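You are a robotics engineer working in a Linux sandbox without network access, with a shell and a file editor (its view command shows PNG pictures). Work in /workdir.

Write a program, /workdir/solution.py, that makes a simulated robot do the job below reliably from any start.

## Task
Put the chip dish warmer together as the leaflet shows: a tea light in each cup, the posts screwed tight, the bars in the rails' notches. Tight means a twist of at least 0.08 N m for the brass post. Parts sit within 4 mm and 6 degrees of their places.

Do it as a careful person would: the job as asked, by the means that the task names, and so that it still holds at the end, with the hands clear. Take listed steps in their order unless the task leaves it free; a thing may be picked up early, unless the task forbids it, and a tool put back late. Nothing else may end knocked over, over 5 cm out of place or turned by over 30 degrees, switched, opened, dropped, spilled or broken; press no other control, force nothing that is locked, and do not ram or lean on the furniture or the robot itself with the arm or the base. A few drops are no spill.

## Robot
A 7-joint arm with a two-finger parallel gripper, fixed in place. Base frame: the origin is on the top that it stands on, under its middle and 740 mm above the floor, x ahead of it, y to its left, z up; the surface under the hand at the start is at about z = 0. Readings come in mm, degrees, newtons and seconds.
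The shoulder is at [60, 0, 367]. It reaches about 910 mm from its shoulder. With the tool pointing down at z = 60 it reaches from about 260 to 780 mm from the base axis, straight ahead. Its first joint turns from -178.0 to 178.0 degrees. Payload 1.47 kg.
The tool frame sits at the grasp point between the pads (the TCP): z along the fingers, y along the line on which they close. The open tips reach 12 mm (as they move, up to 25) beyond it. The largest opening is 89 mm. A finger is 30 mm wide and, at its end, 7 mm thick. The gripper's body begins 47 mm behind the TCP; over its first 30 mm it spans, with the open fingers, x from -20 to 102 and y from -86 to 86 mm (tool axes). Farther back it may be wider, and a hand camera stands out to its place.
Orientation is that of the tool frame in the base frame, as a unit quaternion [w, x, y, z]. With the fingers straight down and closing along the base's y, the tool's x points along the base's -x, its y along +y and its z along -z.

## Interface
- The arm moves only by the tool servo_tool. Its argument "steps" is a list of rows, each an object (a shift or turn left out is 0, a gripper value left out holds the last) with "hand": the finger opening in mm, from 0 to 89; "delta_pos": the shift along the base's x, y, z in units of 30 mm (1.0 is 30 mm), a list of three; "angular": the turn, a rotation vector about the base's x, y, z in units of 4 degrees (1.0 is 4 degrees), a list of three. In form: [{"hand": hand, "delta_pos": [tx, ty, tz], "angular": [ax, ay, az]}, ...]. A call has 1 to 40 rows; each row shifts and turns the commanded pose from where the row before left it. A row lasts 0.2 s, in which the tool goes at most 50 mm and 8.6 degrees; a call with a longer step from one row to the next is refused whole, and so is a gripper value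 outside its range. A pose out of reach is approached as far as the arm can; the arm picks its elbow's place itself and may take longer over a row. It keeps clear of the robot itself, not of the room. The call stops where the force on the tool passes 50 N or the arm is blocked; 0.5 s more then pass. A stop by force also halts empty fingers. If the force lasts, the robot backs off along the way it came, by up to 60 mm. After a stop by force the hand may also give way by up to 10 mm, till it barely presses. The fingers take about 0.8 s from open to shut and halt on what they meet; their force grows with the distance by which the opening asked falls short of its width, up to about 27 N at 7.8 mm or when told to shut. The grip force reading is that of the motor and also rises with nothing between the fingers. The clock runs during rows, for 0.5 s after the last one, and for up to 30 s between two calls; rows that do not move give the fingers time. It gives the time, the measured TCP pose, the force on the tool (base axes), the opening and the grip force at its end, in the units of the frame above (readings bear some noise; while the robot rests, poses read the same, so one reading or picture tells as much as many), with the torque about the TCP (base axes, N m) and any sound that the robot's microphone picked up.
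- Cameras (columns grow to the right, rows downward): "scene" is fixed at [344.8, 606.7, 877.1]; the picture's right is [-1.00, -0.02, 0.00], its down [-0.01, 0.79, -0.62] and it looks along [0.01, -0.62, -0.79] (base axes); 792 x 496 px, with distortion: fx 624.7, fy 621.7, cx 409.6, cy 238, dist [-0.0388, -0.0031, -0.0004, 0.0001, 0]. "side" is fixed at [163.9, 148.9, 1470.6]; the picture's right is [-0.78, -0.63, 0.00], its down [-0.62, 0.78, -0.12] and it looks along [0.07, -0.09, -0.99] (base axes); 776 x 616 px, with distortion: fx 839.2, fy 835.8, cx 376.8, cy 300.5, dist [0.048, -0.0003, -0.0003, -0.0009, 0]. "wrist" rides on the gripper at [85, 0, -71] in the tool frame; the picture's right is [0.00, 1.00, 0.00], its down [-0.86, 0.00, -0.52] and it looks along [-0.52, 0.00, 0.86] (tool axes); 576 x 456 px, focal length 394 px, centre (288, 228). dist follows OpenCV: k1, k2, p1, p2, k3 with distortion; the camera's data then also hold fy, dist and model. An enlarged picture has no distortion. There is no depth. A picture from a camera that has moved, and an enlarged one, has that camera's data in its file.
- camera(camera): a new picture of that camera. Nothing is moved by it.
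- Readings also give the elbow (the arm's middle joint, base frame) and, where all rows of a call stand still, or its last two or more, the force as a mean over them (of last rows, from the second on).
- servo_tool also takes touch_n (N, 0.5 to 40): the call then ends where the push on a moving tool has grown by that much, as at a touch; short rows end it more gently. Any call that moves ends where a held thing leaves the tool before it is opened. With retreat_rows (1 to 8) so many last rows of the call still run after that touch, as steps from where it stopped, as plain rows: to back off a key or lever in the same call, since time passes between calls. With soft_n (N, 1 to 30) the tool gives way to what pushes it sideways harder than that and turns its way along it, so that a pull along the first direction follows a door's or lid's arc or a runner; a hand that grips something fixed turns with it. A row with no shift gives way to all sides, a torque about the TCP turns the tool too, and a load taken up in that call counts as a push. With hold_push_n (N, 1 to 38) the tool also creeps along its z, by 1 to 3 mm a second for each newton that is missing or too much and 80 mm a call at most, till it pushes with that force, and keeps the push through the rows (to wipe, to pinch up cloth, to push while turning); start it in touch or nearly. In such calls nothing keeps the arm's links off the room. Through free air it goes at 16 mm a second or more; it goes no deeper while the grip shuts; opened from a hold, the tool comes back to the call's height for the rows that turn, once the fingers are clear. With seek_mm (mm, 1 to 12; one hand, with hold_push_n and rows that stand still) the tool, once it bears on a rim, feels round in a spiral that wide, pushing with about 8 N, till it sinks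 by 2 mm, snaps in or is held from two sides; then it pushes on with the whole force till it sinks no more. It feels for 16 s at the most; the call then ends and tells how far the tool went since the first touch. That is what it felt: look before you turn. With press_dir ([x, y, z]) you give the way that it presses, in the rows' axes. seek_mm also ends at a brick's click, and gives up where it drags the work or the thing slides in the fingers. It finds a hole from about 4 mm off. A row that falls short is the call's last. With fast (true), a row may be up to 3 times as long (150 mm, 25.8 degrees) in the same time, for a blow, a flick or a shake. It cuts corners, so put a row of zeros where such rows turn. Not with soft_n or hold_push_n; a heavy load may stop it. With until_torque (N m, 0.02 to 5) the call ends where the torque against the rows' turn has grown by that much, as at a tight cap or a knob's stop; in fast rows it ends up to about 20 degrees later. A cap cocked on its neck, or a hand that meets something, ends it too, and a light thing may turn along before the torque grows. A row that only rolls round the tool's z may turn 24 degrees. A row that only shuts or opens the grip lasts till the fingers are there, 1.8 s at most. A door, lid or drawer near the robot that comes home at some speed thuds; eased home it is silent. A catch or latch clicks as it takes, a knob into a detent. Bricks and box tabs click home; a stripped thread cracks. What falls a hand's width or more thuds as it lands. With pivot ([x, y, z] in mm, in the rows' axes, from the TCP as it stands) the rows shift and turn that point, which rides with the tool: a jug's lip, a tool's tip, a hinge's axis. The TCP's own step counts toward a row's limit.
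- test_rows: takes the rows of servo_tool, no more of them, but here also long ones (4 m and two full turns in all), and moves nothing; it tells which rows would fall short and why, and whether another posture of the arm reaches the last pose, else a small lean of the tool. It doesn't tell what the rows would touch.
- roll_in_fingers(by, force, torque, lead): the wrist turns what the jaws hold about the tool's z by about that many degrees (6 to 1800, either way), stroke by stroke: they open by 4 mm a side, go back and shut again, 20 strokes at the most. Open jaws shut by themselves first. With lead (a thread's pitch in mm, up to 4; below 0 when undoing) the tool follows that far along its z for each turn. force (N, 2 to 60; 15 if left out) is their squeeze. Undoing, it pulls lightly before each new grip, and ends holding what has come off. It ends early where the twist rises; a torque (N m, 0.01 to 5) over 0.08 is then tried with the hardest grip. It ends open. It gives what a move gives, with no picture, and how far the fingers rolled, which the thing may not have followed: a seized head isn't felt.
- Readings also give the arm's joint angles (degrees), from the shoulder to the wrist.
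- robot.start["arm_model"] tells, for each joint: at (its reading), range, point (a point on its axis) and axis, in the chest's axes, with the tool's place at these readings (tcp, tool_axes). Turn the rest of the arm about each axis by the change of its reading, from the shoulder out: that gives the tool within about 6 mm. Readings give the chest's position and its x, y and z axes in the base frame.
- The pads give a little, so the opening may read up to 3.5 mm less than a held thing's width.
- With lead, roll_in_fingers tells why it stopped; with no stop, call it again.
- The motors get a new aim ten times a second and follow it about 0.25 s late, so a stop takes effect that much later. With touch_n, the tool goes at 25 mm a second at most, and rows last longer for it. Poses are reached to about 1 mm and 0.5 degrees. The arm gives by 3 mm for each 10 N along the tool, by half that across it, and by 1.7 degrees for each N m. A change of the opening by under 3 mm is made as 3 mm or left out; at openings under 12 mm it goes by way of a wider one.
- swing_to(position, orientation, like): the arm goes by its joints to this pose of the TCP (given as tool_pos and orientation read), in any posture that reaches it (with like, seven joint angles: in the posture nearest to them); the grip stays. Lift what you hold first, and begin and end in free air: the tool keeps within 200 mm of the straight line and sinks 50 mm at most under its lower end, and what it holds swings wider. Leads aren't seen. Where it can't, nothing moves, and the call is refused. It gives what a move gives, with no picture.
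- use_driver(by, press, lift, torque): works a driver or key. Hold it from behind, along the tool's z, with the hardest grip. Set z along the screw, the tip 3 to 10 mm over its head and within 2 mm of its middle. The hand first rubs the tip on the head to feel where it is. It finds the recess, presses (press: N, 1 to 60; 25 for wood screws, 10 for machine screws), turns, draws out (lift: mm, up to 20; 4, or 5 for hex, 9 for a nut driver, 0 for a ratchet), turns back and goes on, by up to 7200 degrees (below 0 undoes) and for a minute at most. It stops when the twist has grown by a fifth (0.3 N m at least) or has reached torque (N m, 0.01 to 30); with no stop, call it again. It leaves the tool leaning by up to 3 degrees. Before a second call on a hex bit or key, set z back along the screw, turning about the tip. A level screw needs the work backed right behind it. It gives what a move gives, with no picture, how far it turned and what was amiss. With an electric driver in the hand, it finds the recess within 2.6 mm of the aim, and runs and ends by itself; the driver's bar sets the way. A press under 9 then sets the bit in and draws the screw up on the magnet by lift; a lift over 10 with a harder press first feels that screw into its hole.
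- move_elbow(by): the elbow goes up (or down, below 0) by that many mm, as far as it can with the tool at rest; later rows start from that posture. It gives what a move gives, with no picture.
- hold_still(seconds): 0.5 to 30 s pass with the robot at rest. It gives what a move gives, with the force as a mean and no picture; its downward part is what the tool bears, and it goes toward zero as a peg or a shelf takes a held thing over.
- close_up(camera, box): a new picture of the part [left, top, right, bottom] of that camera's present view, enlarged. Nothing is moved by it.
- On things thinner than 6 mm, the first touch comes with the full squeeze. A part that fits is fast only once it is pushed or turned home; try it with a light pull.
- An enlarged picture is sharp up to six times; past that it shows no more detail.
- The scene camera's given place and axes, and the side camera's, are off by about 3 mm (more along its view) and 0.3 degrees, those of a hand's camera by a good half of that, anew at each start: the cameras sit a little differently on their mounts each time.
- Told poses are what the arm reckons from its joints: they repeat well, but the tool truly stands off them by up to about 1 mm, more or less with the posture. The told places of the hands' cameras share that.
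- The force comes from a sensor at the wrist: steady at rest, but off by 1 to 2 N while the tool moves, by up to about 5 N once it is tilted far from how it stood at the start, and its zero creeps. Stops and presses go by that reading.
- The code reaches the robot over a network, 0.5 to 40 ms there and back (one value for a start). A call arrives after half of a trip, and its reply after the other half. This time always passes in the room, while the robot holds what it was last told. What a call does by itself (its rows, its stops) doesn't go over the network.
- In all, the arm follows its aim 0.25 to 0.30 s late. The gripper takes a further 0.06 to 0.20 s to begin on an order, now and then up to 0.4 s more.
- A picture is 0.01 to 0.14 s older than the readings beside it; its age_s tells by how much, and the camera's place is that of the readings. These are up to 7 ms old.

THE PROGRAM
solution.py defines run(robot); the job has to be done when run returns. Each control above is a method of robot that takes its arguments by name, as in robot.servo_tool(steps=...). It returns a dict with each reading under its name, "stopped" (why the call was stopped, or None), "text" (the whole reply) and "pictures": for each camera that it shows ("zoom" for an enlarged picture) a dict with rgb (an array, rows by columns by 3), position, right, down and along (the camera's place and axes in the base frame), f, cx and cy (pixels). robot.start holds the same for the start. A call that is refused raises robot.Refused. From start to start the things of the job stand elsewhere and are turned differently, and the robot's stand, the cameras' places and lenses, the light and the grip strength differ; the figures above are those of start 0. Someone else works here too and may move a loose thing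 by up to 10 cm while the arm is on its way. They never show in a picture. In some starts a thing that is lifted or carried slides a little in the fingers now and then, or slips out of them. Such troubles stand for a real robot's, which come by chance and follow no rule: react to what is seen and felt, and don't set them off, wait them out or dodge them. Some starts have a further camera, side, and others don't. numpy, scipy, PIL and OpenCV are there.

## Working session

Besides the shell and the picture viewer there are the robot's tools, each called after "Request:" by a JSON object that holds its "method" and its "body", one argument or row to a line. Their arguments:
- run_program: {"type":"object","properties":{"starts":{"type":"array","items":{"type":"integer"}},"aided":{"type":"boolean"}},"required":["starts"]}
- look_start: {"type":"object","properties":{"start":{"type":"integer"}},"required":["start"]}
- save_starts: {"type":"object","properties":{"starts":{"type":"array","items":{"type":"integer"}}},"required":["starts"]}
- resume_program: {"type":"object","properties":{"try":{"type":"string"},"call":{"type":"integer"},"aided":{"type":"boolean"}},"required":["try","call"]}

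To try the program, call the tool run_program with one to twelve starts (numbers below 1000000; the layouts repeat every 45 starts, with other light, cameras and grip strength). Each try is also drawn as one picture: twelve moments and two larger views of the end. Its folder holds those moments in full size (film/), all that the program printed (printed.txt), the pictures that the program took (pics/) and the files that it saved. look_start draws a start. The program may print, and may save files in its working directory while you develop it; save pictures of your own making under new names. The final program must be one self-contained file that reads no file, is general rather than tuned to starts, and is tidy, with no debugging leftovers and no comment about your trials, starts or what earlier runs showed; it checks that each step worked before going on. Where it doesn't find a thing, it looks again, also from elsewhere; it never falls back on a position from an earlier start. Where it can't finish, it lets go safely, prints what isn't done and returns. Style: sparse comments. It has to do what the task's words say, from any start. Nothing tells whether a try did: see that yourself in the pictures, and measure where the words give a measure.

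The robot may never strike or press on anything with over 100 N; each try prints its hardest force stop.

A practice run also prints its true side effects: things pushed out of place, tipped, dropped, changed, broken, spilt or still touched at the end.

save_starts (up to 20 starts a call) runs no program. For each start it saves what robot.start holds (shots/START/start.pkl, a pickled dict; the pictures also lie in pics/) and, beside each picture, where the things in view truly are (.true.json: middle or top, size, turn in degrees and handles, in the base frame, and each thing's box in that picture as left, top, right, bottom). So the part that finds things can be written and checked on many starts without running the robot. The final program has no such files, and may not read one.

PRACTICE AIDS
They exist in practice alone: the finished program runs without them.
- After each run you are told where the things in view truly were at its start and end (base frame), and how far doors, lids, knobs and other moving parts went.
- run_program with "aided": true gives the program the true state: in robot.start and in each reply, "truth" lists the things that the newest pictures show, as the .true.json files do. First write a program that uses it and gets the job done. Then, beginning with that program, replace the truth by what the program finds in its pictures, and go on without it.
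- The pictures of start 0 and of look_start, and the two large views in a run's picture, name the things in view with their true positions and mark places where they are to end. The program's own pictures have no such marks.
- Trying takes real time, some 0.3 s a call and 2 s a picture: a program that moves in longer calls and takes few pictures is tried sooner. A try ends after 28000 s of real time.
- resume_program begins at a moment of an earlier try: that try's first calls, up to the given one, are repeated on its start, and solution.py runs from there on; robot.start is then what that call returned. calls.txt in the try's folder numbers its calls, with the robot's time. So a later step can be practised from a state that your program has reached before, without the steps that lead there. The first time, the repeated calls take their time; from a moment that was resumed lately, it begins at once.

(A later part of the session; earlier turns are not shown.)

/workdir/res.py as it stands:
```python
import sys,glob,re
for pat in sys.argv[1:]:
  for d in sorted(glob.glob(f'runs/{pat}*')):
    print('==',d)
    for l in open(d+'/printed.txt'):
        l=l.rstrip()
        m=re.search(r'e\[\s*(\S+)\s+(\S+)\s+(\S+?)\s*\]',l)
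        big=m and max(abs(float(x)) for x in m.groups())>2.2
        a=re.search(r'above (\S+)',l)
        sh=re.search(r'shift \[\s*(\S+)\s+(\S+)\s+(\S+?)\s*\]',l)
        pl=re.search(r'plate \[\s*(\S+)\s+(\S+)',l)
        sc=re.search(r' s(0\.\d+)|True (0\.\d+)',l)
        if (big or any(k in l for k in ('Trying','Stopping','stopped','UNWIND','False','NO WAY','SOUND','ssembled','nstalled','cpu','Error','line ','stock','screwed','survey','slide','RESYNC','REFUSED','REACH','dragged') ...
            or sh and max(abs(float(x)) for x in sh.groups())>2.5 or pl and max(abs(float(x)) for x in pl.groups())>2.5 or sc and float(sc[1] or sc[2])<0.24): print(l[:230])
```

```bash
cd /workdir && cat src/j_job.py; cat dev_hook.py; cat mock.py
```

```text
# ---------------------------------------------------------------- the job

SEATS = ([(CUP, flat(x, 0, 7)) for x in RINGS] + [(LIGHT, flat(x, 0, 13.5)) for x in RINGS]
         + [(POST, flat(x, y, 32.5)) for x, y in STUDS] + [(RAIL, flat(0, y, 58)) for y in (-STUD_Y, STUD_Y)]
         + [(BAR, flat(x, 0, 65.7, 90)) for x in sorted(NOTCHES, key=abs)])
# How far over its seat each part is let go or begins to thread, and how far it is lowered into it before that.
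SHORT = {CUP: 0.0, LIGHT: 2.5, POST: 3.8, RAIL: 0.0, BAR: 0.0}
ENTRY = {CUP: 3.0, LIGHT: 7.5, POST: 8.2, RAIL: 15.0, BAR: 8.0}
STROKE, TIGHT = 240.0, 0.16
TOO_HARD = 22


class Job(Handler):
    def assemble(self):
        self.persist(self.survey)
        self.persist(self.slide_plate)
        for _ in range(3):
            for shape, seat in self.open_seats():
                self.persist(self.install, shape, seat)
            self.persist(self.inspect)
            if not self.open_seats():
                return

    def open_seats(self):
        things = self.room.things if self.room else []
        return [(shape, seat) for shape, seat in SEATS if not any(t.seat is seat for t in things)]

    def persist(self, step, *arguments):
        for _ in range(7):
            try:
                return step(*arguments)
            except Setback as setback:
                print(f"Trying again: {setback}.")
                if self.grasp:
                    self.room.failed_grasps.append(self.grasp)
                    self.grasp = None
                with contextlib.suppress(Setback):
                    self.recover()
        raise Setback("too many setbacks")

    def free_hand(self):
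        """Sets down what the hand holds and draws it back."""
        arm, room = self.arm, self.room
        if self.load and self.holding():
            thing = self.load.thing
            with contextlib.suppress(Setback):
                arm.move([arm.aim.shifted(20 * Z)], step=10)
                thing.pose = arm.tool * self.load.held
                self.set_down(resting_places(room, thing))
        if self.load and self.holding():
            arm.follow([arm.aim.at_height(TABLE_TOP)], step=4, touch_n=5)
        if self.load:
            room.things.remove(self.load.thing)
            opening, self.load = max(self.load.width, arm.width) + 9, None
            arm.follow([], hand=min(opening, 89))
        if arm.tool.p[2] < 130:
            arm.move([backed(arm.aim, 30)], step=15)

    def recover(self):
        """Frees the hand and looks anew at everything near it."""
        if self.room is None:
            return
        room, spot = self.room, self.arm.tool.p * [1, 1, 0] + BOARD_TOP * Z
        self.free_hand()
        view = self.arm.view(*self.picture_of(spot, 300))
        self.measure_plate()
        room.things = [t for t in room.things if t.seat or not view.sees(t.pose(t.shape.skin)).all()]
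        self.take_stock([view])

    def survey(self):
        """Finds the plate, roughly with the scene camera, and then everything with the wrist camera."""
        arm, self.room = self.arm, None
        picture = self.robot.camera(camera="scene")["pictures"]["scene"]
        plates = find_plate(View(picture, camera_of(picture)))
        try:
            if not plates:
                raise Setback("the plate doesn't show")
            self.room = Room(plates[0])
            pictures = [self.picture_of(self.room.board((u, v, 0))) for u, v in SURVEY]
            arm.calibrate(pictures)
            views = [arm.view(*picture) for picture in pictures]
            self.room = Room(self.fit_plate(views[SURVEY.index((0, -10))], afresh=True))
        except Setback:
            self.room = None
            aside = Pose(R=turn(Z, -35 if arm.aim.p[1] > 0 else 35)) * arm.aim
            arm.move([arm.aim.at_height(350), aside.at_height(350)])
            raise
        self.take_stock(views)
        self.search(self.room.board((*OUTSKIRTS[0], 0)))

    def measure_plate(self):
        view = self.arm.view(*self.picture_of(self.room.plate.pose.p, 280))
        self.room.move_plate(self.fit_plate(view, afresh=True))
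        return view

    def slide_plate(self):
        """Drags the plate clear of the robot's stand, by one of its far studs and then the other."""
        room = self.room
        goal, blocking = plate_shift(room)
        if goal is None:
            return
        for thing in blocking:
            if not self.relocate(thing, resting_places(room, thing, away_from=goal)):
                raise Setback(f"the {thing.shape.name} is in the plate's way")
        for _ in range(6):
            left, stud = max((across(goal(stud) - room.plate.pose(stud)), stud)
                             for stud in ((-STUD_X, -STUD_Y, 0), (STUD_X, -STUD_Y, 0)))
            if left < 5:
                return
            self.drag(stud, goal(stud))
            self.measure_plate()
        raise Setback("the plate doesn't follow")

    def drag(self, stud, target):
        """Pinches the stud, with the fingers closing along its way, and takes it to the target."""
        arm, room, width = self.arm, self.room, 2 * STUD.solids[0].radius
        way, height = heading(target - room.plate.pose(stud)), (tip_depth(width) + 2) * Z
        tool = min((Pose(room.plate.pose(stud) + height, facing(way + side)) for side in (90, -90)), key=strain)
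        self.travel(backed(tool), hand=width + 22)
        arm.settle()
        room.move_plate(self.fit_plate(self.look()))
        tool = Pose(room.plate.pose(stud) + height, tool.R)
        arm.move([backed(tool, 18), tool], step=5, touch_n=6)
        arm.move([], hand=0)
        if abs(arm.width - width) < 3.6:
            end = Pose((*target[:2], tool.p[2]), tool.R)
            with contextlib.suppress(Setback):
                arm.move([end], step=4, rest=2)
                arm.align(end, 1.5)
        arm.move([backed(arm.aim)], step=15, hand=width + 22, wait=2)

    def install(self, shape, seat):
        """Fetches the handiest part of this shape, standing it up or moving it into the open first if need be."""
        room = self.room
        self.search(room.plate.pose.p, shape)
        if not room.loose(shape):
            return self.check_seat(shape, seat)
        self.tighten_posts_on_studs()
        if (shape, seat) not in self.open_seats():
            return
        strays = [t for t in room.things if not t.seat and room.support(t.pose.p) > BOARD_TOP + 5]
        for thing in strays:
            if thing.shape is not shape:
                self.relocate(thing, resting_places(room, thing))

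        def next_step(thing):
            if upright(thing.pose) or shape is BAR:
                places = seat_places(thing, room.plate.pose * seat.shifted(SHORT[shape] * Z))
            else:
                places = free_places(room, thing)
            return best_grasp(room, thing, places)[0], thing, places

        things = [t for t in strays if t.shape is shape] or room.loose(shape)
        for _ in range(7):
            for group in ([t for t in things if upright(t.pose)], things):
                cost, thing, places = min(map(next_step, group), key=first, default=NOTHING)
                if cost <= TOO_HARD:
                    break
            if cost > TOO_HARD:
                _, thing, places = min(((best_grasp(room, t, places)[0], t, places) for t in things
                                        for places in [resting_places(room, t)]), key=first)
                self.relocate(thing, places)
            elif upright(thing.pose) or shape is BAR:
                if self.pick(thing, places):
                    return self.insert(seat, places)
            elif self.relocate(thing, places):
                thing.pose = flat(*thing.pose.p[:2], BOARD_TOP - shape.bounds.low[2], heading(thing.pose.R[:, 0]))
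            things = [thing]
        raise Setback(f"the {shape.name} can't be brought to its place")

    def check_seat(self, shape, seat):
        """Looks whether a part that is nowhere else to be seen is at its seat after all."""
        view = self.measure_plate()
        thing = Thing(shape, self.room.plate.pose * seat)
        self.room.things.append(thing)
        if self.seated(thing, view) and shape is not POST:
            thing.seat = seat
        else:
            raise Setback(f"no {shape.name} is to be seen")

    def tighten_posts_on_studs(self):
        """A post that already stands on a stud may be fast to it, so it isn't lifted."""
        for thing, (shape, seat) in itertools.product(self.room.loose(POST), self.open_seats()):
            home = self.room.plate.pose * seat
            if shape is POST and upright(thing.pose) and across(thing.pose.p - home.p) < 12:
                thing.pose = home
                if not self.straddle(thing, turned_places(POST, home)):
                    raise Setback("no way to take the post on its stud")
                self.finish(seat, self.load.width + 15)

    def aim_at(self, shape, place):
        """Measures the load and what it goes onto; returns the corrected place."""
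        room, view = self.room, self.look()
        seat = room.plate.pose.inv() * place
        self.refit_load(view)
        room.move_plate(self.fit_plate(view))
        place = room.plate.pose * seat
        if shape is POST:
            guides = [(STUD, room.plate.pose * flat(*seat.p[:2], 0))]
        else:
            under = {LIGHT: CUP, BAR: RAIL}.get(shape)
            guides = [(under, t.pose) for t in room.things
                      if t.shape is under and t.seat and across(t.pose.p - place.p) < under.radius]
        view, shifts = view.without([(shape, self.load.thing.pose)]), []
        for guide, expected in guides:
            score, pose = fit(guide, expected, [view], (1.5, 1.5, 0.2, 0.05, 0.05, 0.2), reach=1.6)
            shifts += [pose.p - expected.p] * (score > 0.25)
        return place.shifted(np.mean(shifts or [0 * Z], axis=0) * [1, 1, 0])

    def insert(self, seat, places):
        thing, arm, room = self.load.thing, self.arm, self.room
        shape = thing.shape
        for _ in range(3):
            place, opening = self.carry(places, ENTRY[shape] + 27)
            if shape is POST:
                arm.drop_elbow()
            place = self.aim_at(shape, place)
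            places, home = [(0, place)], (place * self.load.held.inv()).p[2] + max(ENTRY[shape] / 2, 2.2)
            self.lower(place, ENTRY[shape])
            if arm.tool.p[2] > home:
                arm.call("servo_tool", steps=[{}] * 3, hold_push_n=6, seek_mm=3, press_dir=[0, 0, -1])
            if arm.tool.p[2] < home:
                break
            arm.move([arm.aim.shifted(15 * Z)], step=10)
        else:
            raise Setback(f"the {shape.name} won't go in")
        self.finish(seat, opening)

    def finish(self, seat, opening):
        """Leaves the load at its seat, screwed tight if it is a post."""
        thing = self.load.thing
        tight = thing.shape is not POST or self.screw()
        self.let_go(opening)
        if not tight:
            raise Setback("the post won't tighten")
        thing.seat, thing.pose = seat, self.room.plate.pose * seat
        if not self.seated(thing, self.look()):
            raise Setback(f"the {thing.shape.name} doesn't sit right")

    def screw(self):
        """Turns the post down in strokes and then in small steps, reading the twist at rest. Ends open."""
        arm, start, tight = self.arm, self.arm.joints[6], False
        pressing = arm.tool.p - 0.5 * Z
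        go_back = functools.partial(arm.roll, at=pressing + 1.5 * Z, per_row=23, hand=self.load.width + 8, wait=2)
        for _ in range(9):
            if go_back(-STROKE / 2 - arm.joints[6]):
                return False
            idle = arm.torque[2]
            stopped = arm.roll(STROKE, pressing, 12, hand=0, wait=1, until_torque=0.08)
            for _ in range(8 if stopped and "torque" in stopped else 0):
                stopped = arm.roll(6, arm.aim.p, 2, rest=2)
                tight = arm.torque[2] - idle > TIGHT
                if tight or stopped:
                    break
            if tight or stopped or not self.holding():
                break
        go_back(start - arm.joints[6])
        return tight

    def seated(self, thing, view):
        """Whether an installed part shows at its seat; if not, it counts as loose again."""
        room, shape = self.room, thing.shape
        view = view.without([(t.shape, t.pose) for t in room.things if t.pose.p[2] > thing.pose.p[2] + 3])
        tight = fit(shape, thing.pose, [view], (1.5, 1.5, 0.7, 0.5, 0.5, 0.5), reach=2)
        loose = fit(shape, thing.pose, [view], (6, 6, 6, 8, 8, 8), reach=6)
        score, pose = loose if 0.85 * loose[0] > tight[0] else tight
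        there = score > 0.18 and coloured(shape, score, filled(shape, pose, [view])[0])
        if there and pose.near(thing.pose, 4, 5):
            return True
        thing.seat, thing.pose = None, pose
        if not there:
            room.things.remove(thing)
        return False

    def inspect(self):
        view = self.measure_plate()
        for thing in [t for t in self.room.things if t.seat and t.shape is BAR]:
            self.seated(thing, view)

    def withdraw(self):
        arm = self.arm
        with contextlib.suppress(Setback, self.robot.Refused):
            if self.room:
                self.free_hand()
            arm.move([arm.aim.at_height(max(arm.aim.p[2], 220))])


def run(robot):
    job = Job(robot)
    try:
        job.assemble()
    except (Setback, robot.Refused) as trouble:
        print(f"Stopping: {trouble}.")
    job.withdraw()
    missing = collections.Counter(shape.name for shape, _ in job.open_seats())
    print("Not installed: " + ", ".join(f"{n} x {name}" for name, n in missing.items()) if missing else "All assembled.")

# ---- development hooks
import pickle, time as _time, traceback
NAME={'candle cup':CUP,'tea light':LIGHT,'brass post':POST,'notched rail':RAIL,'grid bar':BAR}
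BYNAME={s.name:s for s in COUNTS}
class Spy:
    def __init__(s,r): s.r=r; s.start=r.start; s.Refused=r.Refused; s.n=globals().get('CALL0',0); s.truth=r.start.get('truth'); s.t=r.start.get('time',0)
    def __getattr__(s,k):
        f=getattr(s.r,k)
        def g(**kw):
            w0=_time.time(); t0=s.t
            try: r=f(**kw)
            except s.Refused as e: print(f'  #{s.n} REFUSED',k,str(e)[:250]); raise
            if any('out of reach' in q for q in r): print(f'  #{s.n+1} REACH',np.round(r['joint angles']),r['elbow'],[l for l in r['text'].split(chr(10)) if 'out of reach' in l][0][:250])
            s.n+=1; s.t=r.get('time',s.t); c=COST.setdefault(k,[0,0,0]); c[0]+=1; c[1]+=s.t-t0; c[2]+=_time.time()-w0
            if k=='roll_in_fingers': print(f'  #{s.n} roll',r.get('fingers rolled'),r.get('strokes'),r['tool_pos'],r['wrist_torque'],np.round(r['joint angles']))
            if 'sound' in str(r.get('text')) or 'hear' in str(r.get('text')): print(f'  #{s.n} SOUND',[l for l in r['text'].split(chr(10)) if 'sound' in l or 'hear' in l])
            if r.get('truth'): s.truth=r['truth']
            if r.get('stopped') and "row's line" not in r['stopped'] and 'torque grew' not in r['stopped']: print(f'  #{s.n} {k} stopped:',r['stopped'][:110],r.get('wrist_force'))
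            return r
        return g
COST={}; SPY=None; SHOTS=[]
def err(shape,pose):
    T=[t for t in (SPY.truth or []) if NAME.get(t['name']) is shape]
    if not T: return ''
    t=min(T,key=lambda t:np.linalg.norm(t['centre']-pose.p))
    return f"e{(pose.p-t['centre']).round(1)} tilt {angle_between(pose.R[:,2],Z):.0f}/{t['tilt']}"
def overlay(view,items,label):
    im=np.ascontiguousarray((255*(view.rgb/255.)**.7).astype(np.uint8))
    for sh,pose in items:
        for u,v in view.project(outline(sh,pose,view)[0]): cv2.circle(im,(int(u+.5),int(v+.5)),0,(0,255,255),-1)
    cv2.putText(im,f'{SPY.n} {label}',(4,16),0,.55,(255,0,255),2)
    cv2.imwrite(f'o{SPY.n:04d}_{len(SHOTS)}.jpg',im[:,:,::-1],[1,93]); SHOTS.append(1)
def snapshot(job,label):
    r=job.room; P=lambda p: None if p is None else (p.p.tolist(),p.R.tolist())
    st=dict(call=SPY.n,plate=P(r.plate.pose),board=P(r.board),mount=P(job.arm.mount),aim=P(job.arm.aim),
        things=[(t.shape.name,P(t.pose),P(t.seat)) for t in r.things],load=job.load and (r.things.index(job.load[0]),P(job.load[1]),job.load[2]))
    pickle.dump(st,open(f'state{SPY.n}.pkl','wb')); print(f'-- #{SPY.n} t={SPY.t:.0f} {label}')
def restore(robot,st):
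    P=lambda p: None if p is None else Pose(*p)
    if 'arm_model' not in robot.start: robot.start=dict(robot.start,arm_model={'range':[[-175,175],[-116,118],[-175,175],[-3,181],[-175,175],[-95,178],[-175,175]]})
    if 'wrist' not in (robot.start.get('pictures') or {}):
        robot.start=dict(robot.start); robot.start['pictures']={'wrist':dict(position=[0,0,0],right=X,down=Y,along=Z)}
    job=Job(robot); job.room=r=Room(P(st['plate'])); r.board=P(st['board']); job.arm.mount=P(st['mount']); job.arm.aim=P(st['aim'])
    for n,p,s in st['things']:
        t=Thing(BYNAME[n],P(p)); t.seat=s and min((q for sh,q in SEATS if sh is t.shape),key=lambda q:np.linalg.norm(q.p-s[0])); r.things.append(t)
    if st['load']: job.load=Load(r.things[st['load'][0]],P(st['load'][1]),(*st['load'],22)[2])
    return job
def after(cls,name,post):
    f=getattr(cls,name)
    def g(self,*a,**k):
        r=f(self,*a,**k); post(self,r,*a); return r
    setattr(cls,name,g)
LAST={}; INDEX=[]
def _index(s,r):
    INDEX.append(dict(call=SPY.n,tool=(r[1].p,r[1].R),width=r[2],mount=(s.mount.p,s.mount.R),truth=SPY.truth,pic={k:(cv2.imencode('.png',v)[1] if k=='rgb' else v) for k,v in r[0].items()}))
    pickle.dump(INDEX[-1],open(f'view{SPY.n:04d}.pkl','wb'))
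after(Arm,'picture',_index)
after(Handler,'look',lambda s,r: LAST.update(view=r))
def sf(sh,p,v): return f's{fit(sh,p,[v],(.05,)*6,reach=.6)[0]:.2f} f{filled(sh,p,[v])[0]:.2f}'
def _refit(s,r,t): print(f'  #{SPY.n} refit',t.shape.name,err(t.shape,t.pose),sf(t.shape,t.pose,LAST['view'])); overlay(LAST['view'],[(t.shape,t.pose)],'refit')
after(Handler,'refit',_refit)
_rl=Handler.refit_load
def _refit_load(s,view):
    h0=s.load[1]; _rl(s,view); t,h,_=s.load
    print(f'  #{SPY.n} load',t.shape.name,'shift',(h.p-h0.p).round(1),turn_vector(h.R@h0.R.T).round(1),err(t.shape,s.arm.tool*h),'w',s.arm.width,sf(t.shape,s.arm.tool*h,view))
    overlay(view,[(t.shape,s.arm.tool*h),(PLATE_FACE,s.room.plate.pose)],'load')
Handler.refit_load=_refit_load
def _fp(s,r,view,*a):
    print(f'  #{SPY.n} plate',s.room.plate.pose.local(r.p).round(1),round(heading(r.R[:,0])-heading(s.room.plate.pose.R[:,0]),2),sf(PLATE_FACE,r,view.without(s.room.placed([s.room.plate]))))
    if not s.load: overlay(view,[(PLATE_FACE,r)],'plate')
after(Handler,'fit_plate',_fp)
after(Handler,'lower',lambda s,r,*a: print(f'  #{SPY.n} above {r:.1f} F',s.arm.force,'J',np.round(s.arm.reply['joint angles'])))
after(Handler,'unwind',lambda s,r,*a: print(f'  #{SPY.n} UNWIND',np.round(s.arm.reply['joint angles'])))
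after(Handler,'pick',lambda s,r,t,*a: print(f'  #{SPY.n} {"picked" if r else "NO WAY"} {t.shape.name} at {t.pose.p.round()} lean {math.degrees(math.asin(s.arm.tool.R[2,0])):.0f} twist {twist_of(s.arm.tool):.0f} w {s.arm.width} Fz {s.arm.force[2]}'))
after(Handler,'set_down',lambda s,r,*a: snapshot(s,'set down'))
for _n in ('survey','slide_plate','insert','recover'): after(Job,_n,lambda s,r,*a,_n=_n: s.room and snapshot(s,_n))
after(Handler,'take_stock',lambda s,r,vs: (print('  stock',[(t.shape.name[:3],*t.pose.p.round().astype(int).tolist()) for t in s.room.things if not t.seat] if len(vs)==1 else len(s.room.things)),[overlay(v,s.room.placed(),'stock') for v in vs]))
_de=Arm.drop_elbow
def _drop(s):
    j,e=np.round(s.joints),s.reply['elbow'][2]; _de(s)
    if e>LOW_ELBOW+30: print(f'  #{SPY.n} elbow {e:.0f}->{s.reply["elbow"][2]:.0f}',j,np.round(s.joints))
Arm.drop_elbow=_drop
_st=Arm.settle
def _settle(s):
    if not s.tool.near(s.aim,2,1.2): print(f'  #{SPY.n} RESYNC',(s.tool.p-s.aim.p).round(1),turn_vector(s.tool.R@s.aim.R.T).round(1),np.round(s.joints))
    _st(s)
Arm.settle=_settle
after(Job,'drag',lambda s,r,*a: print(f'  #{SPY.n} dragged',a))
ROLLS=[]
after(Arm,'roll',lambda s,r,by,*a: ROLLS.append(f"{by:.0f}:{s.torque[2]:.2f}"+(f"!J{s.joints[6]:.0f}" if r else '')))
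after(Job,'screw',lambda s,r: (print(f"  #{SPY.n} screwed",r,' '.join(ROLLS),np.round(s.arm.joints)),ROLLS.clear()))
_sd=Job.seated
def _seated(s,t,v):
    p=t.pose; r=_sd(s,t,v); sc,q=fit(t.shape,p,[v],(3,3,3,4,4,4),reach=3)
    print(f'  #{SPY.n} seated',t.shape.name,r,f'{sc:.2f}',p.local(q.p).round(1),turn_vector(p.R.T@q.R).round(1),err(t.shape,p)); overlay(v,[(t.shape,t.pose)],'seated'); return r
Job.seated=_seated
_run=run
def report(): print({k:np.round(v).tolist() for k,v in COST.items()},'cpu',round(_time.process_time()))
def run(robot): _run(spy(robot)); report()
def spy(robot):
    global SPY; SPY=Spy(robot); np.set_printoptions(suppress=True,linewidth=200); return SPY
import sys,time
from tools import *
G={}; exec(source(),G); globals().update(G)
import t11
np.set_printoptions(suppress=True,linewidth=200)
LOG=[]
class MArm(Arm):
    def __init__(s):
        Arm.__init__(s,type('R',(),dict(start=load(0),Refused=KeyError))); s.rows_n=0
    def wound(s): return twist_of(s.tool)
    def follow(s,path,step=49.,hand=None,wait=0,rest=0,**o):
        s.rows_n+=len(in_steps(s.aim,path,step))+wait+rest+2.5
        if path: s.aim=s.tool=path[-1]
        if hand is not None: s.width=s.job.load.width if hand==0 else hand
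    def call(s,c,**k):
        if c=='swing_to': w,x,y,z=k['orientation']; s.aim=s.tool=Pose(k['position'],Rotation.from_quat([x,y,z,w]).as_matrix())
    def picture(s): return None
    def cramped(s): return False
    def settle(s): pass
    def raise_elbow(s): pass
    def drop_elbow(s): pass
class MJob(Job):
    def __init__(s,room): s.arm=MArm(); s.arm.job=s; s.room=room; s.load=s.grasp=None; s.robot=s.arm.robot
    def survey(s): s.picture_of(s.room.board((-280,90,0)))
    def look(s): pass
    def refit(s,t): pass
    def refit_load(s,v): s.load.thing.pose=s.arm.tool*s.load.held
    def aim_at(s,sh,p): return p
    def seated(s,t,v): return True
    def screw(s): return True
    def inspect(s): s.picture_of(s.room.plate.pose.p,280)
    def unwind(s,g): LOG.append('UNWIND'); Job.unwind(s,g)
    def recover(s): raise KeyError('recover')
    def lower(s,place,h,tolerance=0): s.arm.aim=s.arm.tool=place*s.load.held.inv(); return 0
    def let_go(s,o): LOG.append(f'>l{math.degrees(math.asin(s.arm.tool.R[2,0])):.0f},t{twist_of(s.arm.tool):.0f},o{o-s.load.width}'); Job.let_go(s,o)
    def pick(s,t,*a):
        r=Job.pick(s,t,*a); LOG.append(f' {t.shape.name[:3]}'+(f'(l{math.degrees(math.asin(s.arm.tool.R[2,0])):.0f},t{twist_of(s.arm.tool):.0f})' if r else 'NOWAY')); return r
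    def slide_plate(s):
        room=s.room; goal,bl=plate_shift(room)
        if goal is None: return
        for t in bl: assert s.relocate(t,resting_places(room,t,away_from=goal))
        for stud in ((-STUD_X,-STUD_Y,0),(STUD_X,-STUD_Y,0)):
            way=heading(goal(stud)-room.plate.pose(stud))
            tool=min((Pose(room.plate.pose(stud)+26.7*Z,facing(way+side)) for side in (90,-90)),key=strain)
            s.travel(backed(tool),hand=28); LOG.append(f' drag({across(goal(stud)-room.plate.pose(stud)):.0f},t{twist_of(tool):.0f},c{room.clearance([tool,Pose((*goal(stud)[:2],tool.p[2]),tool.R)],28,[room.plate]):.0f})')
        room.move_plate(goal); LOG.append(' SLIDE')
def room_of(s):
    room=Room(t11.plate_of(s)); room.plate.pose=Pose(room.plate.pose.p,room.plate.pose.R); room.board=Pose(room.board.p,room.board.R)
    for t in t11.room_of(s).things: room.things.append(Thing({x.name:x for x in COUNTS}[t.shape.name],Pose(t.pose.p,t.pose.R)))
    p=load(s)['pictures']['scene']; v=View(p,camera_of(p))
    for t in room.loose(POST):
        if upright(t.pose): continue
        def sc(q):
            a=fit(POST,q,[v],(1.5,1.5,.5,.5,.5,1),reach=2); return a[0]*filled(POST,a[1],[v])[0]
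        t.pose=max((t.pose,t.pose.turned(Z,180)),key=sc)
    return room
if __name__=='__main__':
  for s in map(int,sys.argv[1:]):
    LOG.clear(); t=time.time(); job=MJob(room_of(s)); job.search=lambda *a: None
    try: job.assemble(); res='ok'
    except (KeyError,Setback) as e: res='FAIL '+str(e)
    print(s,res,len(job.room.things),f'{time.time()-t:.0f}s rows {job.arm.rows_n*.2:.0f}s picks {sum(x[0]==" " for x in LOG)} unwinds {LOG.count("UNWIND")}',''.join(LOG) if len(sys.argv)<6 or res!='ok' else '',flush=True)
```

```bash
cd /workdir && ls runs | tail -12 && python3 res.py 039 | head -150; nproc
```

```text
032_start46
033_start46
034_start53
035_start46
036_start46
037_start68
037_start91
038_start113
038_start55
039_start64
039_start70
039_start78
== runs/039_start64
  #11 plate [-7.4 -9.9 -0.2] -0.01 s0.39 f0.98
  stock 16
-- #11 t=18 survey
  #22 dragged ((-108.0, -56.0, 0), array([ 297.49804817, -239.44036215,   23.9967622 ]))
  #24 plate [  5.8 -42.2  -0.2] 19.19 s0.43 f0.98
-- #24 t=62 slide_plate
  #53 servo_tool stopped: stopped in row 4: the held thing left the tool; the commanded pose is now the measured one [0.2, 0.3, -0.1]
Trying again: stopped in row 4: the held thing left the tool; the commanded pose is now the measured one.
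  stock [('rai', 168, -380, 18), ('rai', 122, -334, 17), ('bar', 59, -230, 17), ('bar', 19, -270, 18), ('bar', 99, -191, 18), ('bar', -115, -313, 9), ('pos', 364, 140, 20), ('pos', 382, 262, 11), ('pos', 345, 215, 11), ('pos', 327
Trying again: the grip missed the tea light.
  stock [('rai', 168, -380, 18), ('rai', 122, -334, 17), ('bar', 59, -230, 17), ('bar', 19, -270, 18), ('bar', 99, -191, 18), ('bar', -115, -313, 9), ('pos', 382, 262, 11), ('pos', 345, 215, 11), ('pos', 364, 141, 21), ('pos', 317
  #154 screwed True -178:-0.01 240:0.01 -240:-0.01 240:0.01 -240:-0.02 240:0.02 -240:-0.02 240:0.00 -240:-0.01 240:-0.07!J-14 6:0.08 6:0.12 6:0.15 6:0.08 6:0.32 43:-0.01 [  84.  -63. -103.  148.  -86.   61.   59.]
  #158 REACH [ 175. -104. -113.  148. -130.  149.  165.] [341.9, 25.0, 276.0] out of reach, approached as far as the arm can: row 1
  #160 REACH [ 174. -106. -104.  152. -124.  156.  164.] [343.0, 23.0, 276.8] out of reach, approached as far as the arm can: row 2 (row 2: the arm would meet the robot's body; short by 29.0 mm and 0.0 degrees)
  #161 REACH [ 175. -102. -100.  152. -124.  156.  164.] [347.0, 28.0, 295.0] out of reach, approached as far as the arm can: row 1 (row 1: the arm would meet the robot's body; short by 9.0 mm and 1.0 degrees)
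  #161 UNWIND [ 175. -102. -100.  152. -124.  156.  164.]
  #163 NO WAY post at [328. 178.  16.] lean 61 twist -72 w 43.7 Fz 0.5
  #209 screwed True -170:-0.01 240:-0.02 -239:-0.01 240:0.00 -240:-0.01 240:0.01 -240:-0.01 240:0.00 -240:-0.01 240:-0.13!J-8 6:0.13 6:0.17 46:-0.02 [  66.  -86. -102.  168. -101.   83.   49.]
  #244 screwed True -171:-0.02 240:0.00 -240:-0.01 240:0.00 -240:-0.01 240:0.00 -240:-0.02 240:-0.04 -240:-0.01 240:-0.09!J-13 6:0.11 6:0.20 52:-0.02 [  43.  -82. -100.  148.  -93.   78.   51.]
  #281 screwed True -177:-0.02 240:0.00 -239:-0.01 240:0.00 -240:-0.01 240:0.00 -240:-0.02 240:0.00 -240:-0.02 240:-0.11!J-17 6:0.11 6:0.12 6:0.33 57:-0.02 [  12.  -84. -102.  168. -100.   81.   57.]
  #313 above 7.3 F [-0.4  0.4 -1.7] J [ 41. -76. -90. 162. -86.  78.  48.]
  #314 servo_tool stopped: stopped in row 3: it sank and bears again, or is held from two sides; the commanded pose is now the measured o [0.2, 0.7, -1.6]
  #316 seated bar True 0.26 [-1.1  2.1  0.1] [0.2 0.3 0. ] e[-1.2  3.  -0.6] tilt 0/0
  #345 load bar shift [0. 0. 0.] [0. 0. 0.] e[-0.  -0.7  0.4] tilt 20/20 w 16.0 s0.20 f1.00
  #354 seated bar True 0.31 [-1.   1.8 -0.2] [0.4 0.6 0.1] e[-1.6  2.9 -0.7] tilt 0/0
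All assembled.
{'camera': [74.0, 0.0, 84.0], 'servo_tool': [279.0, 704.0, 1110.0], 'move_elbow': [2.0, 3.0, 4.0]} cpu 51
== runs/039_start70
  #11 plate [-0.4  5.3 -0.2] 0.13 s0.43 f0.99
  stock 16
-- #11 t=16 survey
-- #11 t=16 slide_plate
  #96 REACH [ -35.   36.   22.  140. -160.   58.  164.] [243.0, -104.9, 577.0] out of reach, approached as far as the arm can: row 1
  #103 REACH [  -3.   60.  -30.   70. -150.  -58.  159.] [334.0, -40.2, 476.0] out of reach, approached as far as the arm can: row 1
  #106 UNWIND [-17. -26.  -0. 142.  -0.  64.   0.]
  #133 screwed True -81:-0.01 240:0.00 -237:-0.01 240:0.00 -240:-0.01 240:0.01 -240:-0.02 240:0.00 -240:-0.03 240:-0.06!J-9 6:0.09 6:0.19 -42:-0.01 [ 21.  56. -63. 120.  68.  52. -38.]
  #174 screwed True -73:-0.01 240:-0.02 -237:-0.01 240:-0.03 -240:-0.02 240:-0.02 -240:-0.02 240:-0.03 -240:-0.02 240:-0.07!J-13 6:0.12 6:0.11 6:0.25 -52:-0.02 [ 43.  53. -67. 133.  73.  50. -46.]
  #178 NO WAY post at [614. -90.  11.] lean -0 twist -30 w 44.1 Fz -0.5
  #219 screwed True -61:-0.01 240:0.01 -240:-0.01 240:0.01 -240:-0.02 240:-0.02 -240:-0.01 240:0.01 -240:-0.02 240:-0.05!J-17 6:0.12 6:0.10 6:0.31 -60:-0.01 [ 21.  54. -73. 147.  81.  51. -58.]
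Trying again: the post is not where it was.
  stock [('rai', 50, -323, 18), ('rai', 60, -387, 18), ('bar', -33, -205, 18), ('bar', 134, -205, 18), ('bar', 22, -205, 18), ('bar', 79, -205, 18), ('pos', 799, -218, 11)]
Trying again: the grip missed the post.
  #233 SOUND ['heard: thud, thud']
  #234 SOUND ['heard: thud']
  stock [('rai', 50, -323, 18), ('rai', 60, -387, 18), ('bar', -33, -205, 18), ('bar', 134, -205, 18), ('bar', 22, -205, 18), ('bar', 79, -205, 18)]
  stock [('rai', 50, -323, 18), ('rai', 60, -387, 18), ('bar', -33, -205, 18), ('bar', 134, -205, 18), ('bar', 22, -205, 18), ('bar', 79, -205, 18)]
  stock [('rai', 50, -323, 18), ('rai', 60, -387, 18), ('bar', -33, -205, 18), ('bar', 134, -205, 18), ('bar', 22, -205, 18), ('bar', 79, -205, 18)]
  stock [('rai', 50, -323, 18), ('rai', 60, -387, 18), ('bar', -33, -205, 18), ('bar', 134, -205, 18), ('bar', 22, -205, 18), ('bar', 79, -205, 18)]
  stock [('rai', 50, -323, 18), ('rai', 60, -387, 18), ('bar', -33, -205, 18), ('bar', 134, -205, 18), ('bar', 22, -205, 18), ('bar', 79, -205, 18)]
  stock [('rai', 50, -323, 18), ('rai', 60, -387, 18), ('bar', -33, -205, 18), ('bar', 134, -205, 18), ('bar', 22, -205, 18), ('bar', 79, -205, 18)]
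  stock [('rai', 50, -323, 18), ('rai', 60, -387, 18), ('bar', -33, -205, 18), ('bar', 134, -205, 18), ('bar', 22, -205, 18), ('bar', 79, -205, 18)]
  stock [('rai', 50, -323, 18), ('rai', 60, -387, 18), ('bar', -33, -205, 18), ('bar', 134, -205, 18), ('bar', 22, -205, 18), ('bar', 79, -205, 18)]
  stock [('rai', 50, -323, 18), ('rai', 60, -387, 18), ('bar', -33, -205, 18), ('bar', 134, -205, 18), ('bar', 22, -205, 18), ('bar', 79, -205, 18)]
  stock [('rai', 50, -323, 18), ('rai', 60, -387, 18), ('bar', -33, -205, 18), ('bar', 134, -205, 18), ('bar', 22, -205, 18), ('bar', 79, -205, 18)]
  stock [('rai', 50, -323, 18), ('rai', 60, -387, 18), ('bar', -33, -205, 18), ('bar', 134, -205, 18), ('bar', 22, -205, 18), ('bar', 79, -205, 18)]
  stock [('rai', 50, -323, 18), ('rai', 60, -387, 18), ('bar', -33, -205, 18), ('bar', 134, -205, 18), ('bar', 22, -205, 18), ('bar', 79, -205, 18)]
  stock [('rai', 50, -323, 18), ('rai', 60, -387, 18), ('bar', -33, -205, 18), ('bar', 134, -205, 18), ('bar', 22, -205, 18), ('bar', 79, -205, 18)]
  stock [('rai', 50, -323, 18), ('rai', 60, -387, 18), ('bar', -33, -205, 18), ('bar', 134, -205, 18), ('bar', 22, -205, 18), ('bar', 79, -205, 18)]
  #266 seated post False 0.04 [-0.   0.5  0.2] [-0.4  0.3  0. ] e[ -0.9 111.3  -0.9] tilt 0/0
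Trying again: no post is to be seen.
  stock [('rai', 50, -323, 18), ('rai', 60, -387, 18), ('bar', -33, -205, 18), ('bar', 134, -205, 18), ('bar', 22, -205, 18), ('bar', 79, -205, 18)]
  stock [('rai', 50, -323, 18), ('rai', 60, -387, 18), ('bar', -33, -205, 18), ('bar', 134, -205, 18), ('bar', 22, -205, 18), ('bar', 79, -205, 18)]
  stock [('rai', 50, -323, 18), ('rai', 60, -387, 18), ('bar', -33, -205, 18), ('bar', 134, -205, 18), ('bar', 22, -205, 18), ('bar', 79, -205, 18)]
  stock [('rai', 50, -323, 18), ('rai', 60, -387, 18), ('bar', -33, -205, 18), ('bar', 134, -205, 18), ('bar', 22, -205, 18), ('bar', 79, -205, 18)]
  stock [('rai', 50, -323, 18), ('rai', 60, -387, 18), ('bar', -33, -205, 18), ('bar', 134, -205, 18), ('bar', 22, -205, 18), ('bar', 79, -205, 18)]
  stock [('rai', 50, -323, 18), ('rai', 60, -387, 18), ('bar', -33, -205, 18), ('bar', 134, -205, 18), ('bar', 22, -205, 18), ('bar', 79, -205, 18)]
  stock [('rai', 50, -323, 18), ('rai', 60, -387, 18), ('bar', -33, -205, 18), ('bar', 134, -205, 18), ('bar', 22, -205, 18), ('bar', 79, -205, 18)]
  stock [('rai', 50, -323, 18), ('rai', 60, -387, 18), ('bar', -33, -205, 18), ('bar', 134, -205, 18), ('bar', 22, -205, 18), ('bar', 79, -205, 18)]
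  stock [('rai', 50, -323, 18), ('rai', 60, -387, 18), ('bar', -33, -205, 18), ('bar', 134, -205, 18), ('bar', 22, -205, 18), ('bar', 79, -205, 18)]
  stock [('rai', 50, -323, 18), ('rai', 60, -387, 18), ('bar', -33, -205, 18), ('bar', 134, -205, 18), ('bar', 22, -205, 18), ('bar', 79, -205, 18)]
  stock [('rai', 50, -323, 18), ('rai', 60, -387, 18), ('bar', -33, -205, 18), ('bar', 134, -205, 18), ('bar', 22, -205, 18), ('bar', 79, -205, 18)]
  stock [('rai', 50, -323, 18), ('rai', 60, -387, 18), ('bar', -33, -205, 18), ('bar', 134, -205, 18), ('bar', 22, -205, 18), ('bar', 79, -205, 18)]
  stock [('rai', 50, -323, 18), ('rai', 60, -387, 18), ('bar', -33, -205, 18), ('bar', 134, -205, 18), ('bar', 22, -205, 18), ('bar', 79, -205, 18)]
  stock [('rai', 50, -323, 18), ('rai', 60, -387, 18), ('bar', -33, -205, 18), ('bar', 134, -205, 18), ('bar', 22, -205, 18), ('bar', 79, -205, 18)]
  #298 seated post False 0.04 [ 0.3  0.1 -0.2] [-0.   0.3  0. ] e[ -0.6 111.6  -0.8] tilt 0/0
Trying again: no post is to be seen.
  stock [('rai', 50, -323, 18), ('rai', 60, -387, 18), ('bar', -33, -205, 18), ('bar', 134, -205, 18), ('bar', 22, -205, 18), ('bar', 79, -205, 18)]
  stock [('rai', 50, -323, 18), ('rai', 60, -387, 18), ('bar', -33, -205, 18), ('bar', 134, -205, 18), ('bar', 22, -205, 18), ('bar', 79, -205, 18)]
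  stock [('rai', 50, -323, 18), ('rai', 60, -387, 18), ('bar', -33, -205, 18), ('bar', 134, -205, 18), ('bar', 22, -205, 18), ('bar', 79, -205, 18)]
  stock [('rai', 50, -323, 18), ('rai', 60, -387, 18), ('bar', -33, -205, 18), ('bar', 134, -205, 18), ('bar', 22, -205, 18), ('bar', 79, -205, 18)]
  stock [('rai', 50, -323, 18), ('rai', 60, -387, 18), ('bar', -33, -205, 18), ('bar', 134, -205, 18), ('bar', 22, -205, 18), ('bar', 79, -205, 18)]
  stock [('rai', 50, -323, 18), ('rai', 60, -387, 18), ('bar', -33, -205, 18), ('bar', 134, -205, 18), ('bar', 22, -205, 18), ('bar', 79, -205, 18)]
  stock [('rai', 50, -323, 18), ('rai', 60, -387, 18), ('bar', -33, -205, 18), ('bar', 134, -205, 18), ('bar', 22, -205, 18), ('bar', 79, -205, 18)]
  stock [('rai', 50, -323, 18), ('rai', 60, -387, 18), ('bar', -33, -205, 18), ('bar', 134, -205, 18), ('bar', 22, -205, 18), ('bar', 79, -205, 18)]
  stock [('rai', 50, -323, 18), ('rai', 60, -387, 18), ('bar', -33, -205, 18), ('bar', 134, -205, 18), ('bar', 22, -205, 18), ('bar', 79, -205, 18)]
  stock [('rai', 50, -323, 18), ('rai', 60, -387, 18), ('bar', -33, -205, 18), ('bar', 134, -205, 18), ('bar', 22, -205, 18), ('bar', 79, -205, 18)]
  stock [('rai', 50, -323, 18), ('rai', 60, -387, 18), ('bar', -33, -205, 18), ('bar', 134, -205, 18), ('bar', 22, -205, 18), ('bar', 79, -205, 18)]
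  stock [('rai', 50, -323, 18), ('rai', 60, -387, 18), ('bar', -33, -205, 18), ('bar', 134, -205, 18), ('bar', 22, -205, 18), ('bar', 79, -205, 18)]
  stock [('rai', 50, -323, 18), ('rai', 60, -387, 18), ('bar', -33, -205, 18), ('bar', 134, -205, 18), ('bar', 22, -205, 18), ('bar', 79, -205, 18)]
  stock [('rai', 50, -323, 18), ('rai', 60, -387, 18), ('bar', -33, -205, 18), ('bar', 134, -205, 18), ('bar', 22, -205, 18), ('bar', 79, -205, 18)]
  #330 seated post False 0.03 [ 0.3  0.3 -0.1] [-0.2  0.3  0. ] e[ -0.3 111.7  -1. ] tilt 0/0
Trying again: no post is to be seen.
  stock [('rai', 50, -323, 18), ('rai', 60, -387, 18), ('bar', -33, -205, 18), ('bar', 134, -205, 18), ('bar', 22, -205, 18), ('bar', 79, -205, 18)]
  stock [('rai', 50, -323, 18), ('rai', 60, -387, 18), ('bar', -33, -205, 18), ('bar', 134, -205, 18), ('bar', 22, -205, 18), ('bar', 79, -205, 18)]
  stock [('rai', 50, -323, 18), ('rai', 60, -387, 18), ('bar', -33, -205, 18), ('bar', 134, -205, 18), ('bar', 22, -205, 18), ('bar', 79, -205, 18)]
  stock [('rai', 50, -323, 18), ('rai', 60, -387, 18), ('bar', -33, -205, 18), ('bar', 134, -205, 18), ('bar', 22, -205, 18), ('bar', 79, -205, 18)]
  stock [('rai', 50, -323, 18), ('rai', 60, -387, 18), ('bar', -33, -205, 18), ('bar', 134, -205, 18), ('bar', 22, -205, 18), ('bar', 79, -205, 18)]
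  stock [('rai', 50, -323, 18), ('rai', 60, -387, 18), ('bar', -33, -205, 18), ('bar', 134, -205, 18), ('bar', 22, -205, 18), ('bar', 79, -205, 18)]
  stock [('rai', 50, -323, 18), ('rai', 60, -387, 18), ('bar', -33, -205, 18), ('bar', 134, -205, 18), ('bar', 22, -205, 18), ('bar', 79, -205, 18)]
  stock [('rai', 50, -323, 18), ('rai', 60, -387, 18), ('bar', -33, -205, 18), ('bar', 134, -205, 18), ('bar', 22, -205, 18), ('bar', 79, -205, 18)]
  stock [('rai', 50, -323, 18), ('rai', 60, -387, 18), ('bar', -33, -205, 18), ('bar', 134, -205, 18), ('bar', 22, -205, 18), ('bar', 79, -205, 18)]
  stock [('rai', 50, -323, 18), ('rai', 60, -387, 18), ('bar', -33, -205, 18), ('bar', 134, -205, 18), ('bar', 22, -205, 18), ('bar', 79, -205, 18)]
  stock [('rai', 50, -323, 18), ('rai', 60, -387, 18), ('bar', -33, -205, 18), ('bar', 134, -205, 18), ('bar', 22, -205, 18), ('bar', 79, -205, 18)]
  stock [('rai', 50, -323, 18), ('rai', 60, -387, 18), ('bar', -33, -205, 18), ('bar', 134, -205, 18), ('bar', 22, -205, 18), ('bar', 79, -205, 18)]
  stock [('rai', 50, -323, 18), ('rai', 60, -387, 18), ('bar', -33, -205, 18), ('bar', 134, -205, 18), ('bar', 22, -205, 18), ('bar', 79, -205, 18)]
  stock [('rai', 50, -323, 18), ('rai', 60, -387, 18), ('bar', -33, -205, 18), ('bar', 134, -205, 18), ('bar', 22, -205, 18), ('bar', 79, -205, 18)]
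  #362 seated post False 0.04 [-0.1 -0.   0.1] [0.3 0.  0. ] e[ -0.6 111.5  -1.2] tilt 0/0
Trying again: no post is to be seen.
  stock [('rai', 50, -323, 18), ('rai', 60, -387, 18), ('bar', -33, -205, 18), ('bar', 134, -205, 18), ('bar', 22, -205, 18), ('bar', 79, -205, 18)]
  stock [('rai', 50, -323, 18), ('rai', 60, -387, 18), ('bar', -33, -205, 18), ('bar', 134, -205, 18), ('bar', 22, -205, 18), ('bar', 79, -205, 18)]
  stock [('rai', 50, -323, 18), ('rai', 60, -387, 18), ('bar', -33, -205, 18), ('bar', 134, -205, 18), ('bar', 22, -205, 18), ('bar', 79, -205, 18)]
  stock [('rai', 50, -323, 18), ('rai', 60, -387, 18), ('bar', -33, -205, 18), ('bar', 134, -205, 18), ('bar', 22, -205, 18), ('bar', 79, -205, 18)]
  stock [('rai', 50, -323, 18), ('rai', 60, -387, 18), ('bar', -33, -205, 18), ('bar', 134, -205, 18), ('bar', 22, -205, 18), ('bar', 79, -205, 18)]
  stock [('rai', 50, -323, 18), ('rai', 60, -387, 18), ('bar', -33, -205, 18), ('bar', 134, -205, 18), ('bar', 22, -205, 18), ('bar', 79, -205, 18)]
  stock [('rai', 50, -323, 18), ('rai', 60, -387, 18), ('bar', -33, -205, 18), ('bar', 134, -205, 18), ('bar', 22, -205, 18), ('bar', 79, -205, 18)]
  stock [('rai', 50, -323, 18), ('rai', 60, -387, 18), ('bar', -33, -205, 18), ('bar', 134, -205, 18), ('bar', 22, -205, 18), ('bar', 79, -205, 18)]
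  stock [('rai', 50, -323, 18), ('rai', 60, -387, 18), ('bar', -33, -205, 18), ('bar', 134, -205, 18), ('bar', 22, -205, 18), ('bar', 79, -205, 18)]
  stock [('rai', 50, -323, 18), ('rai', 60, -387, 18), ('bar', -33, -205, 18), ('bar', 134, -205, 18), ('bar', 22, -205, 18), ('bar', 79, -205, 18)]
  stock [('rai', 50, -323, 18), ('rai', 60, -387, 18), ('bar', -33, -205, 18), ('bar', 134, -205, 18), ('bar', 22, -205, 18), ('bar', 79, -205, 18)]
  stock [('rai', 50, -323, 18), ('rai', 60, -387, 18), ('bar', -33, -205, 18), ('bar', 134, -205, 18), ('bar', 22, -205, 18), ('bar', 79, -205, 18)]
  stock [('rai', 50, -323, 18), ('rai', 60, -387, 18), ('bar', -33, -205, 18), ('bar', 134, -205, 18), ('bar', 22, -205, 18), ('bar', 79, -205, 18)]
  stock [('rai', 50, -323, 18), ('rai', 60, -387, 18), ('bar', -33, -205, 18), ('bar', 134, -205, 18), ('bar', 22, -205, 18), ('bar', 79, -205, 18)]
  #394 seated post False 0.03 [ 0.3  0.3 -0.1] [-0.1  0.4 -0. ] e[ -0.9 111.2  -1. ] tilt 0/0
Trying again: no post is to be seen.
  stock [('rai', 50, -323, 18), ('rai', 60, -387, 18), ('bar', -33, -205, 18), ('bar', 134, -205, 18), ('bar', 22, -205, 18), ('bar', 79, -205, 18)]
Stopping: too many setbacks.
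Not installed: 1 x post, 2 x rail, 4 x bar
{'camera': [128.0, 0.0, 145.0], 'servo_tool': [264.0, 725.0, 928.0], 'move_elbow': [6.0, 8.0, 11.0], 'swing_to': [1.0, 4.0, 4.0]} cpu 76
== runs/039_start78
  #11 plate [-12.    0.1  -0.1] 0.1 s0.36 f0.98
  stock 16
-- #11 t=18 survey
  #13 REACH [ 15.  -4. -72. 170. -19.  12.  70.] [68.0, -50.0, 660.0] out of reach, approached as far as the arm can: row 1
  #23 dragged ((-108.0, -56.0, 0), array([ 301.39029172, -233.91747362,   24.00012689]))
  #25 plate [ 11.7 -39.6  -0.1] 19.27 s0.38 f0.98
-- #25 t=64 slide_plate
Trying again: the cup is not where it was.
  stock [('rai', 167, -380, 18), ('rai', -44, -364, 17), ('bar', -21, -309, 18), ('bar', 59, -231, 18), ('bar', 98, -191, 18), ('bar', 19, -270, 18), ('pos', 428, 251, 20), ('pos', 347, 225, 11), ('pos', 370, 151, 21), ('pos', 306
  stock [('rai', 167, -380, 18), ('rai', -44, -364, 17), ('bar', -21, -309, 18), ('bar', 59, -231, 18), ('bar', 98, -191, 18), ('bar', 19, -270, 18), ('pos', 428, 251, 20), ('pos', 347, 225, 11), ('pos', 370, 151, 21), ('pos', 306
  #77 refit tea light e[1.4 0.2 2.5] tilt 1/0 s0.75 f1.00
  #112 seated tea light True 0.72 [1.5 0.2 1.5] [ 0.1  0.2 -0.2] e[ 0.3 -2.3 -0.6] tilt 0/0
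  #114 NO WAY post at [426. 249.  20.] lean 55 twist -69 w 43.5 Fz -0.2
  #115 RESYNC [-1.5 -1.4 -0.2] [ 0.  -0.1  0. ] [118.  62. -66. 134.  73.  36.  27.]
  #128 REACH [119.  76. -51. 135. 173.  -4. -61.] [-46.9, 274.9, 404.0] out of reach, approached as far as the arm can: row 1
  #131 UNWIND [ 21. -25.  -0. 142.  -0.  64.   0.]
  #137 REACH [-154.  -81.  153.   49. -154.  -90.  168.] [338.0, 106.1, 364.9] out of reach, approached as far as the arm can: row 1
  #139 REACH [-159.  -60.  169.   61. -172.  -95.  175.] [324.0, 90.9, 470.2] out of reach, approached as far as the arm can: row 4 (row 4: joint 6, 7 at its end (1 is at the shoulder); short by 47.0 mm and 0.0 degrees)
  #140 REFUSED swing_to it found no way there; nothing moved
  #140 UNWIND [-158.  -51.  167.   61. -171.  -95.  174.]
2
```

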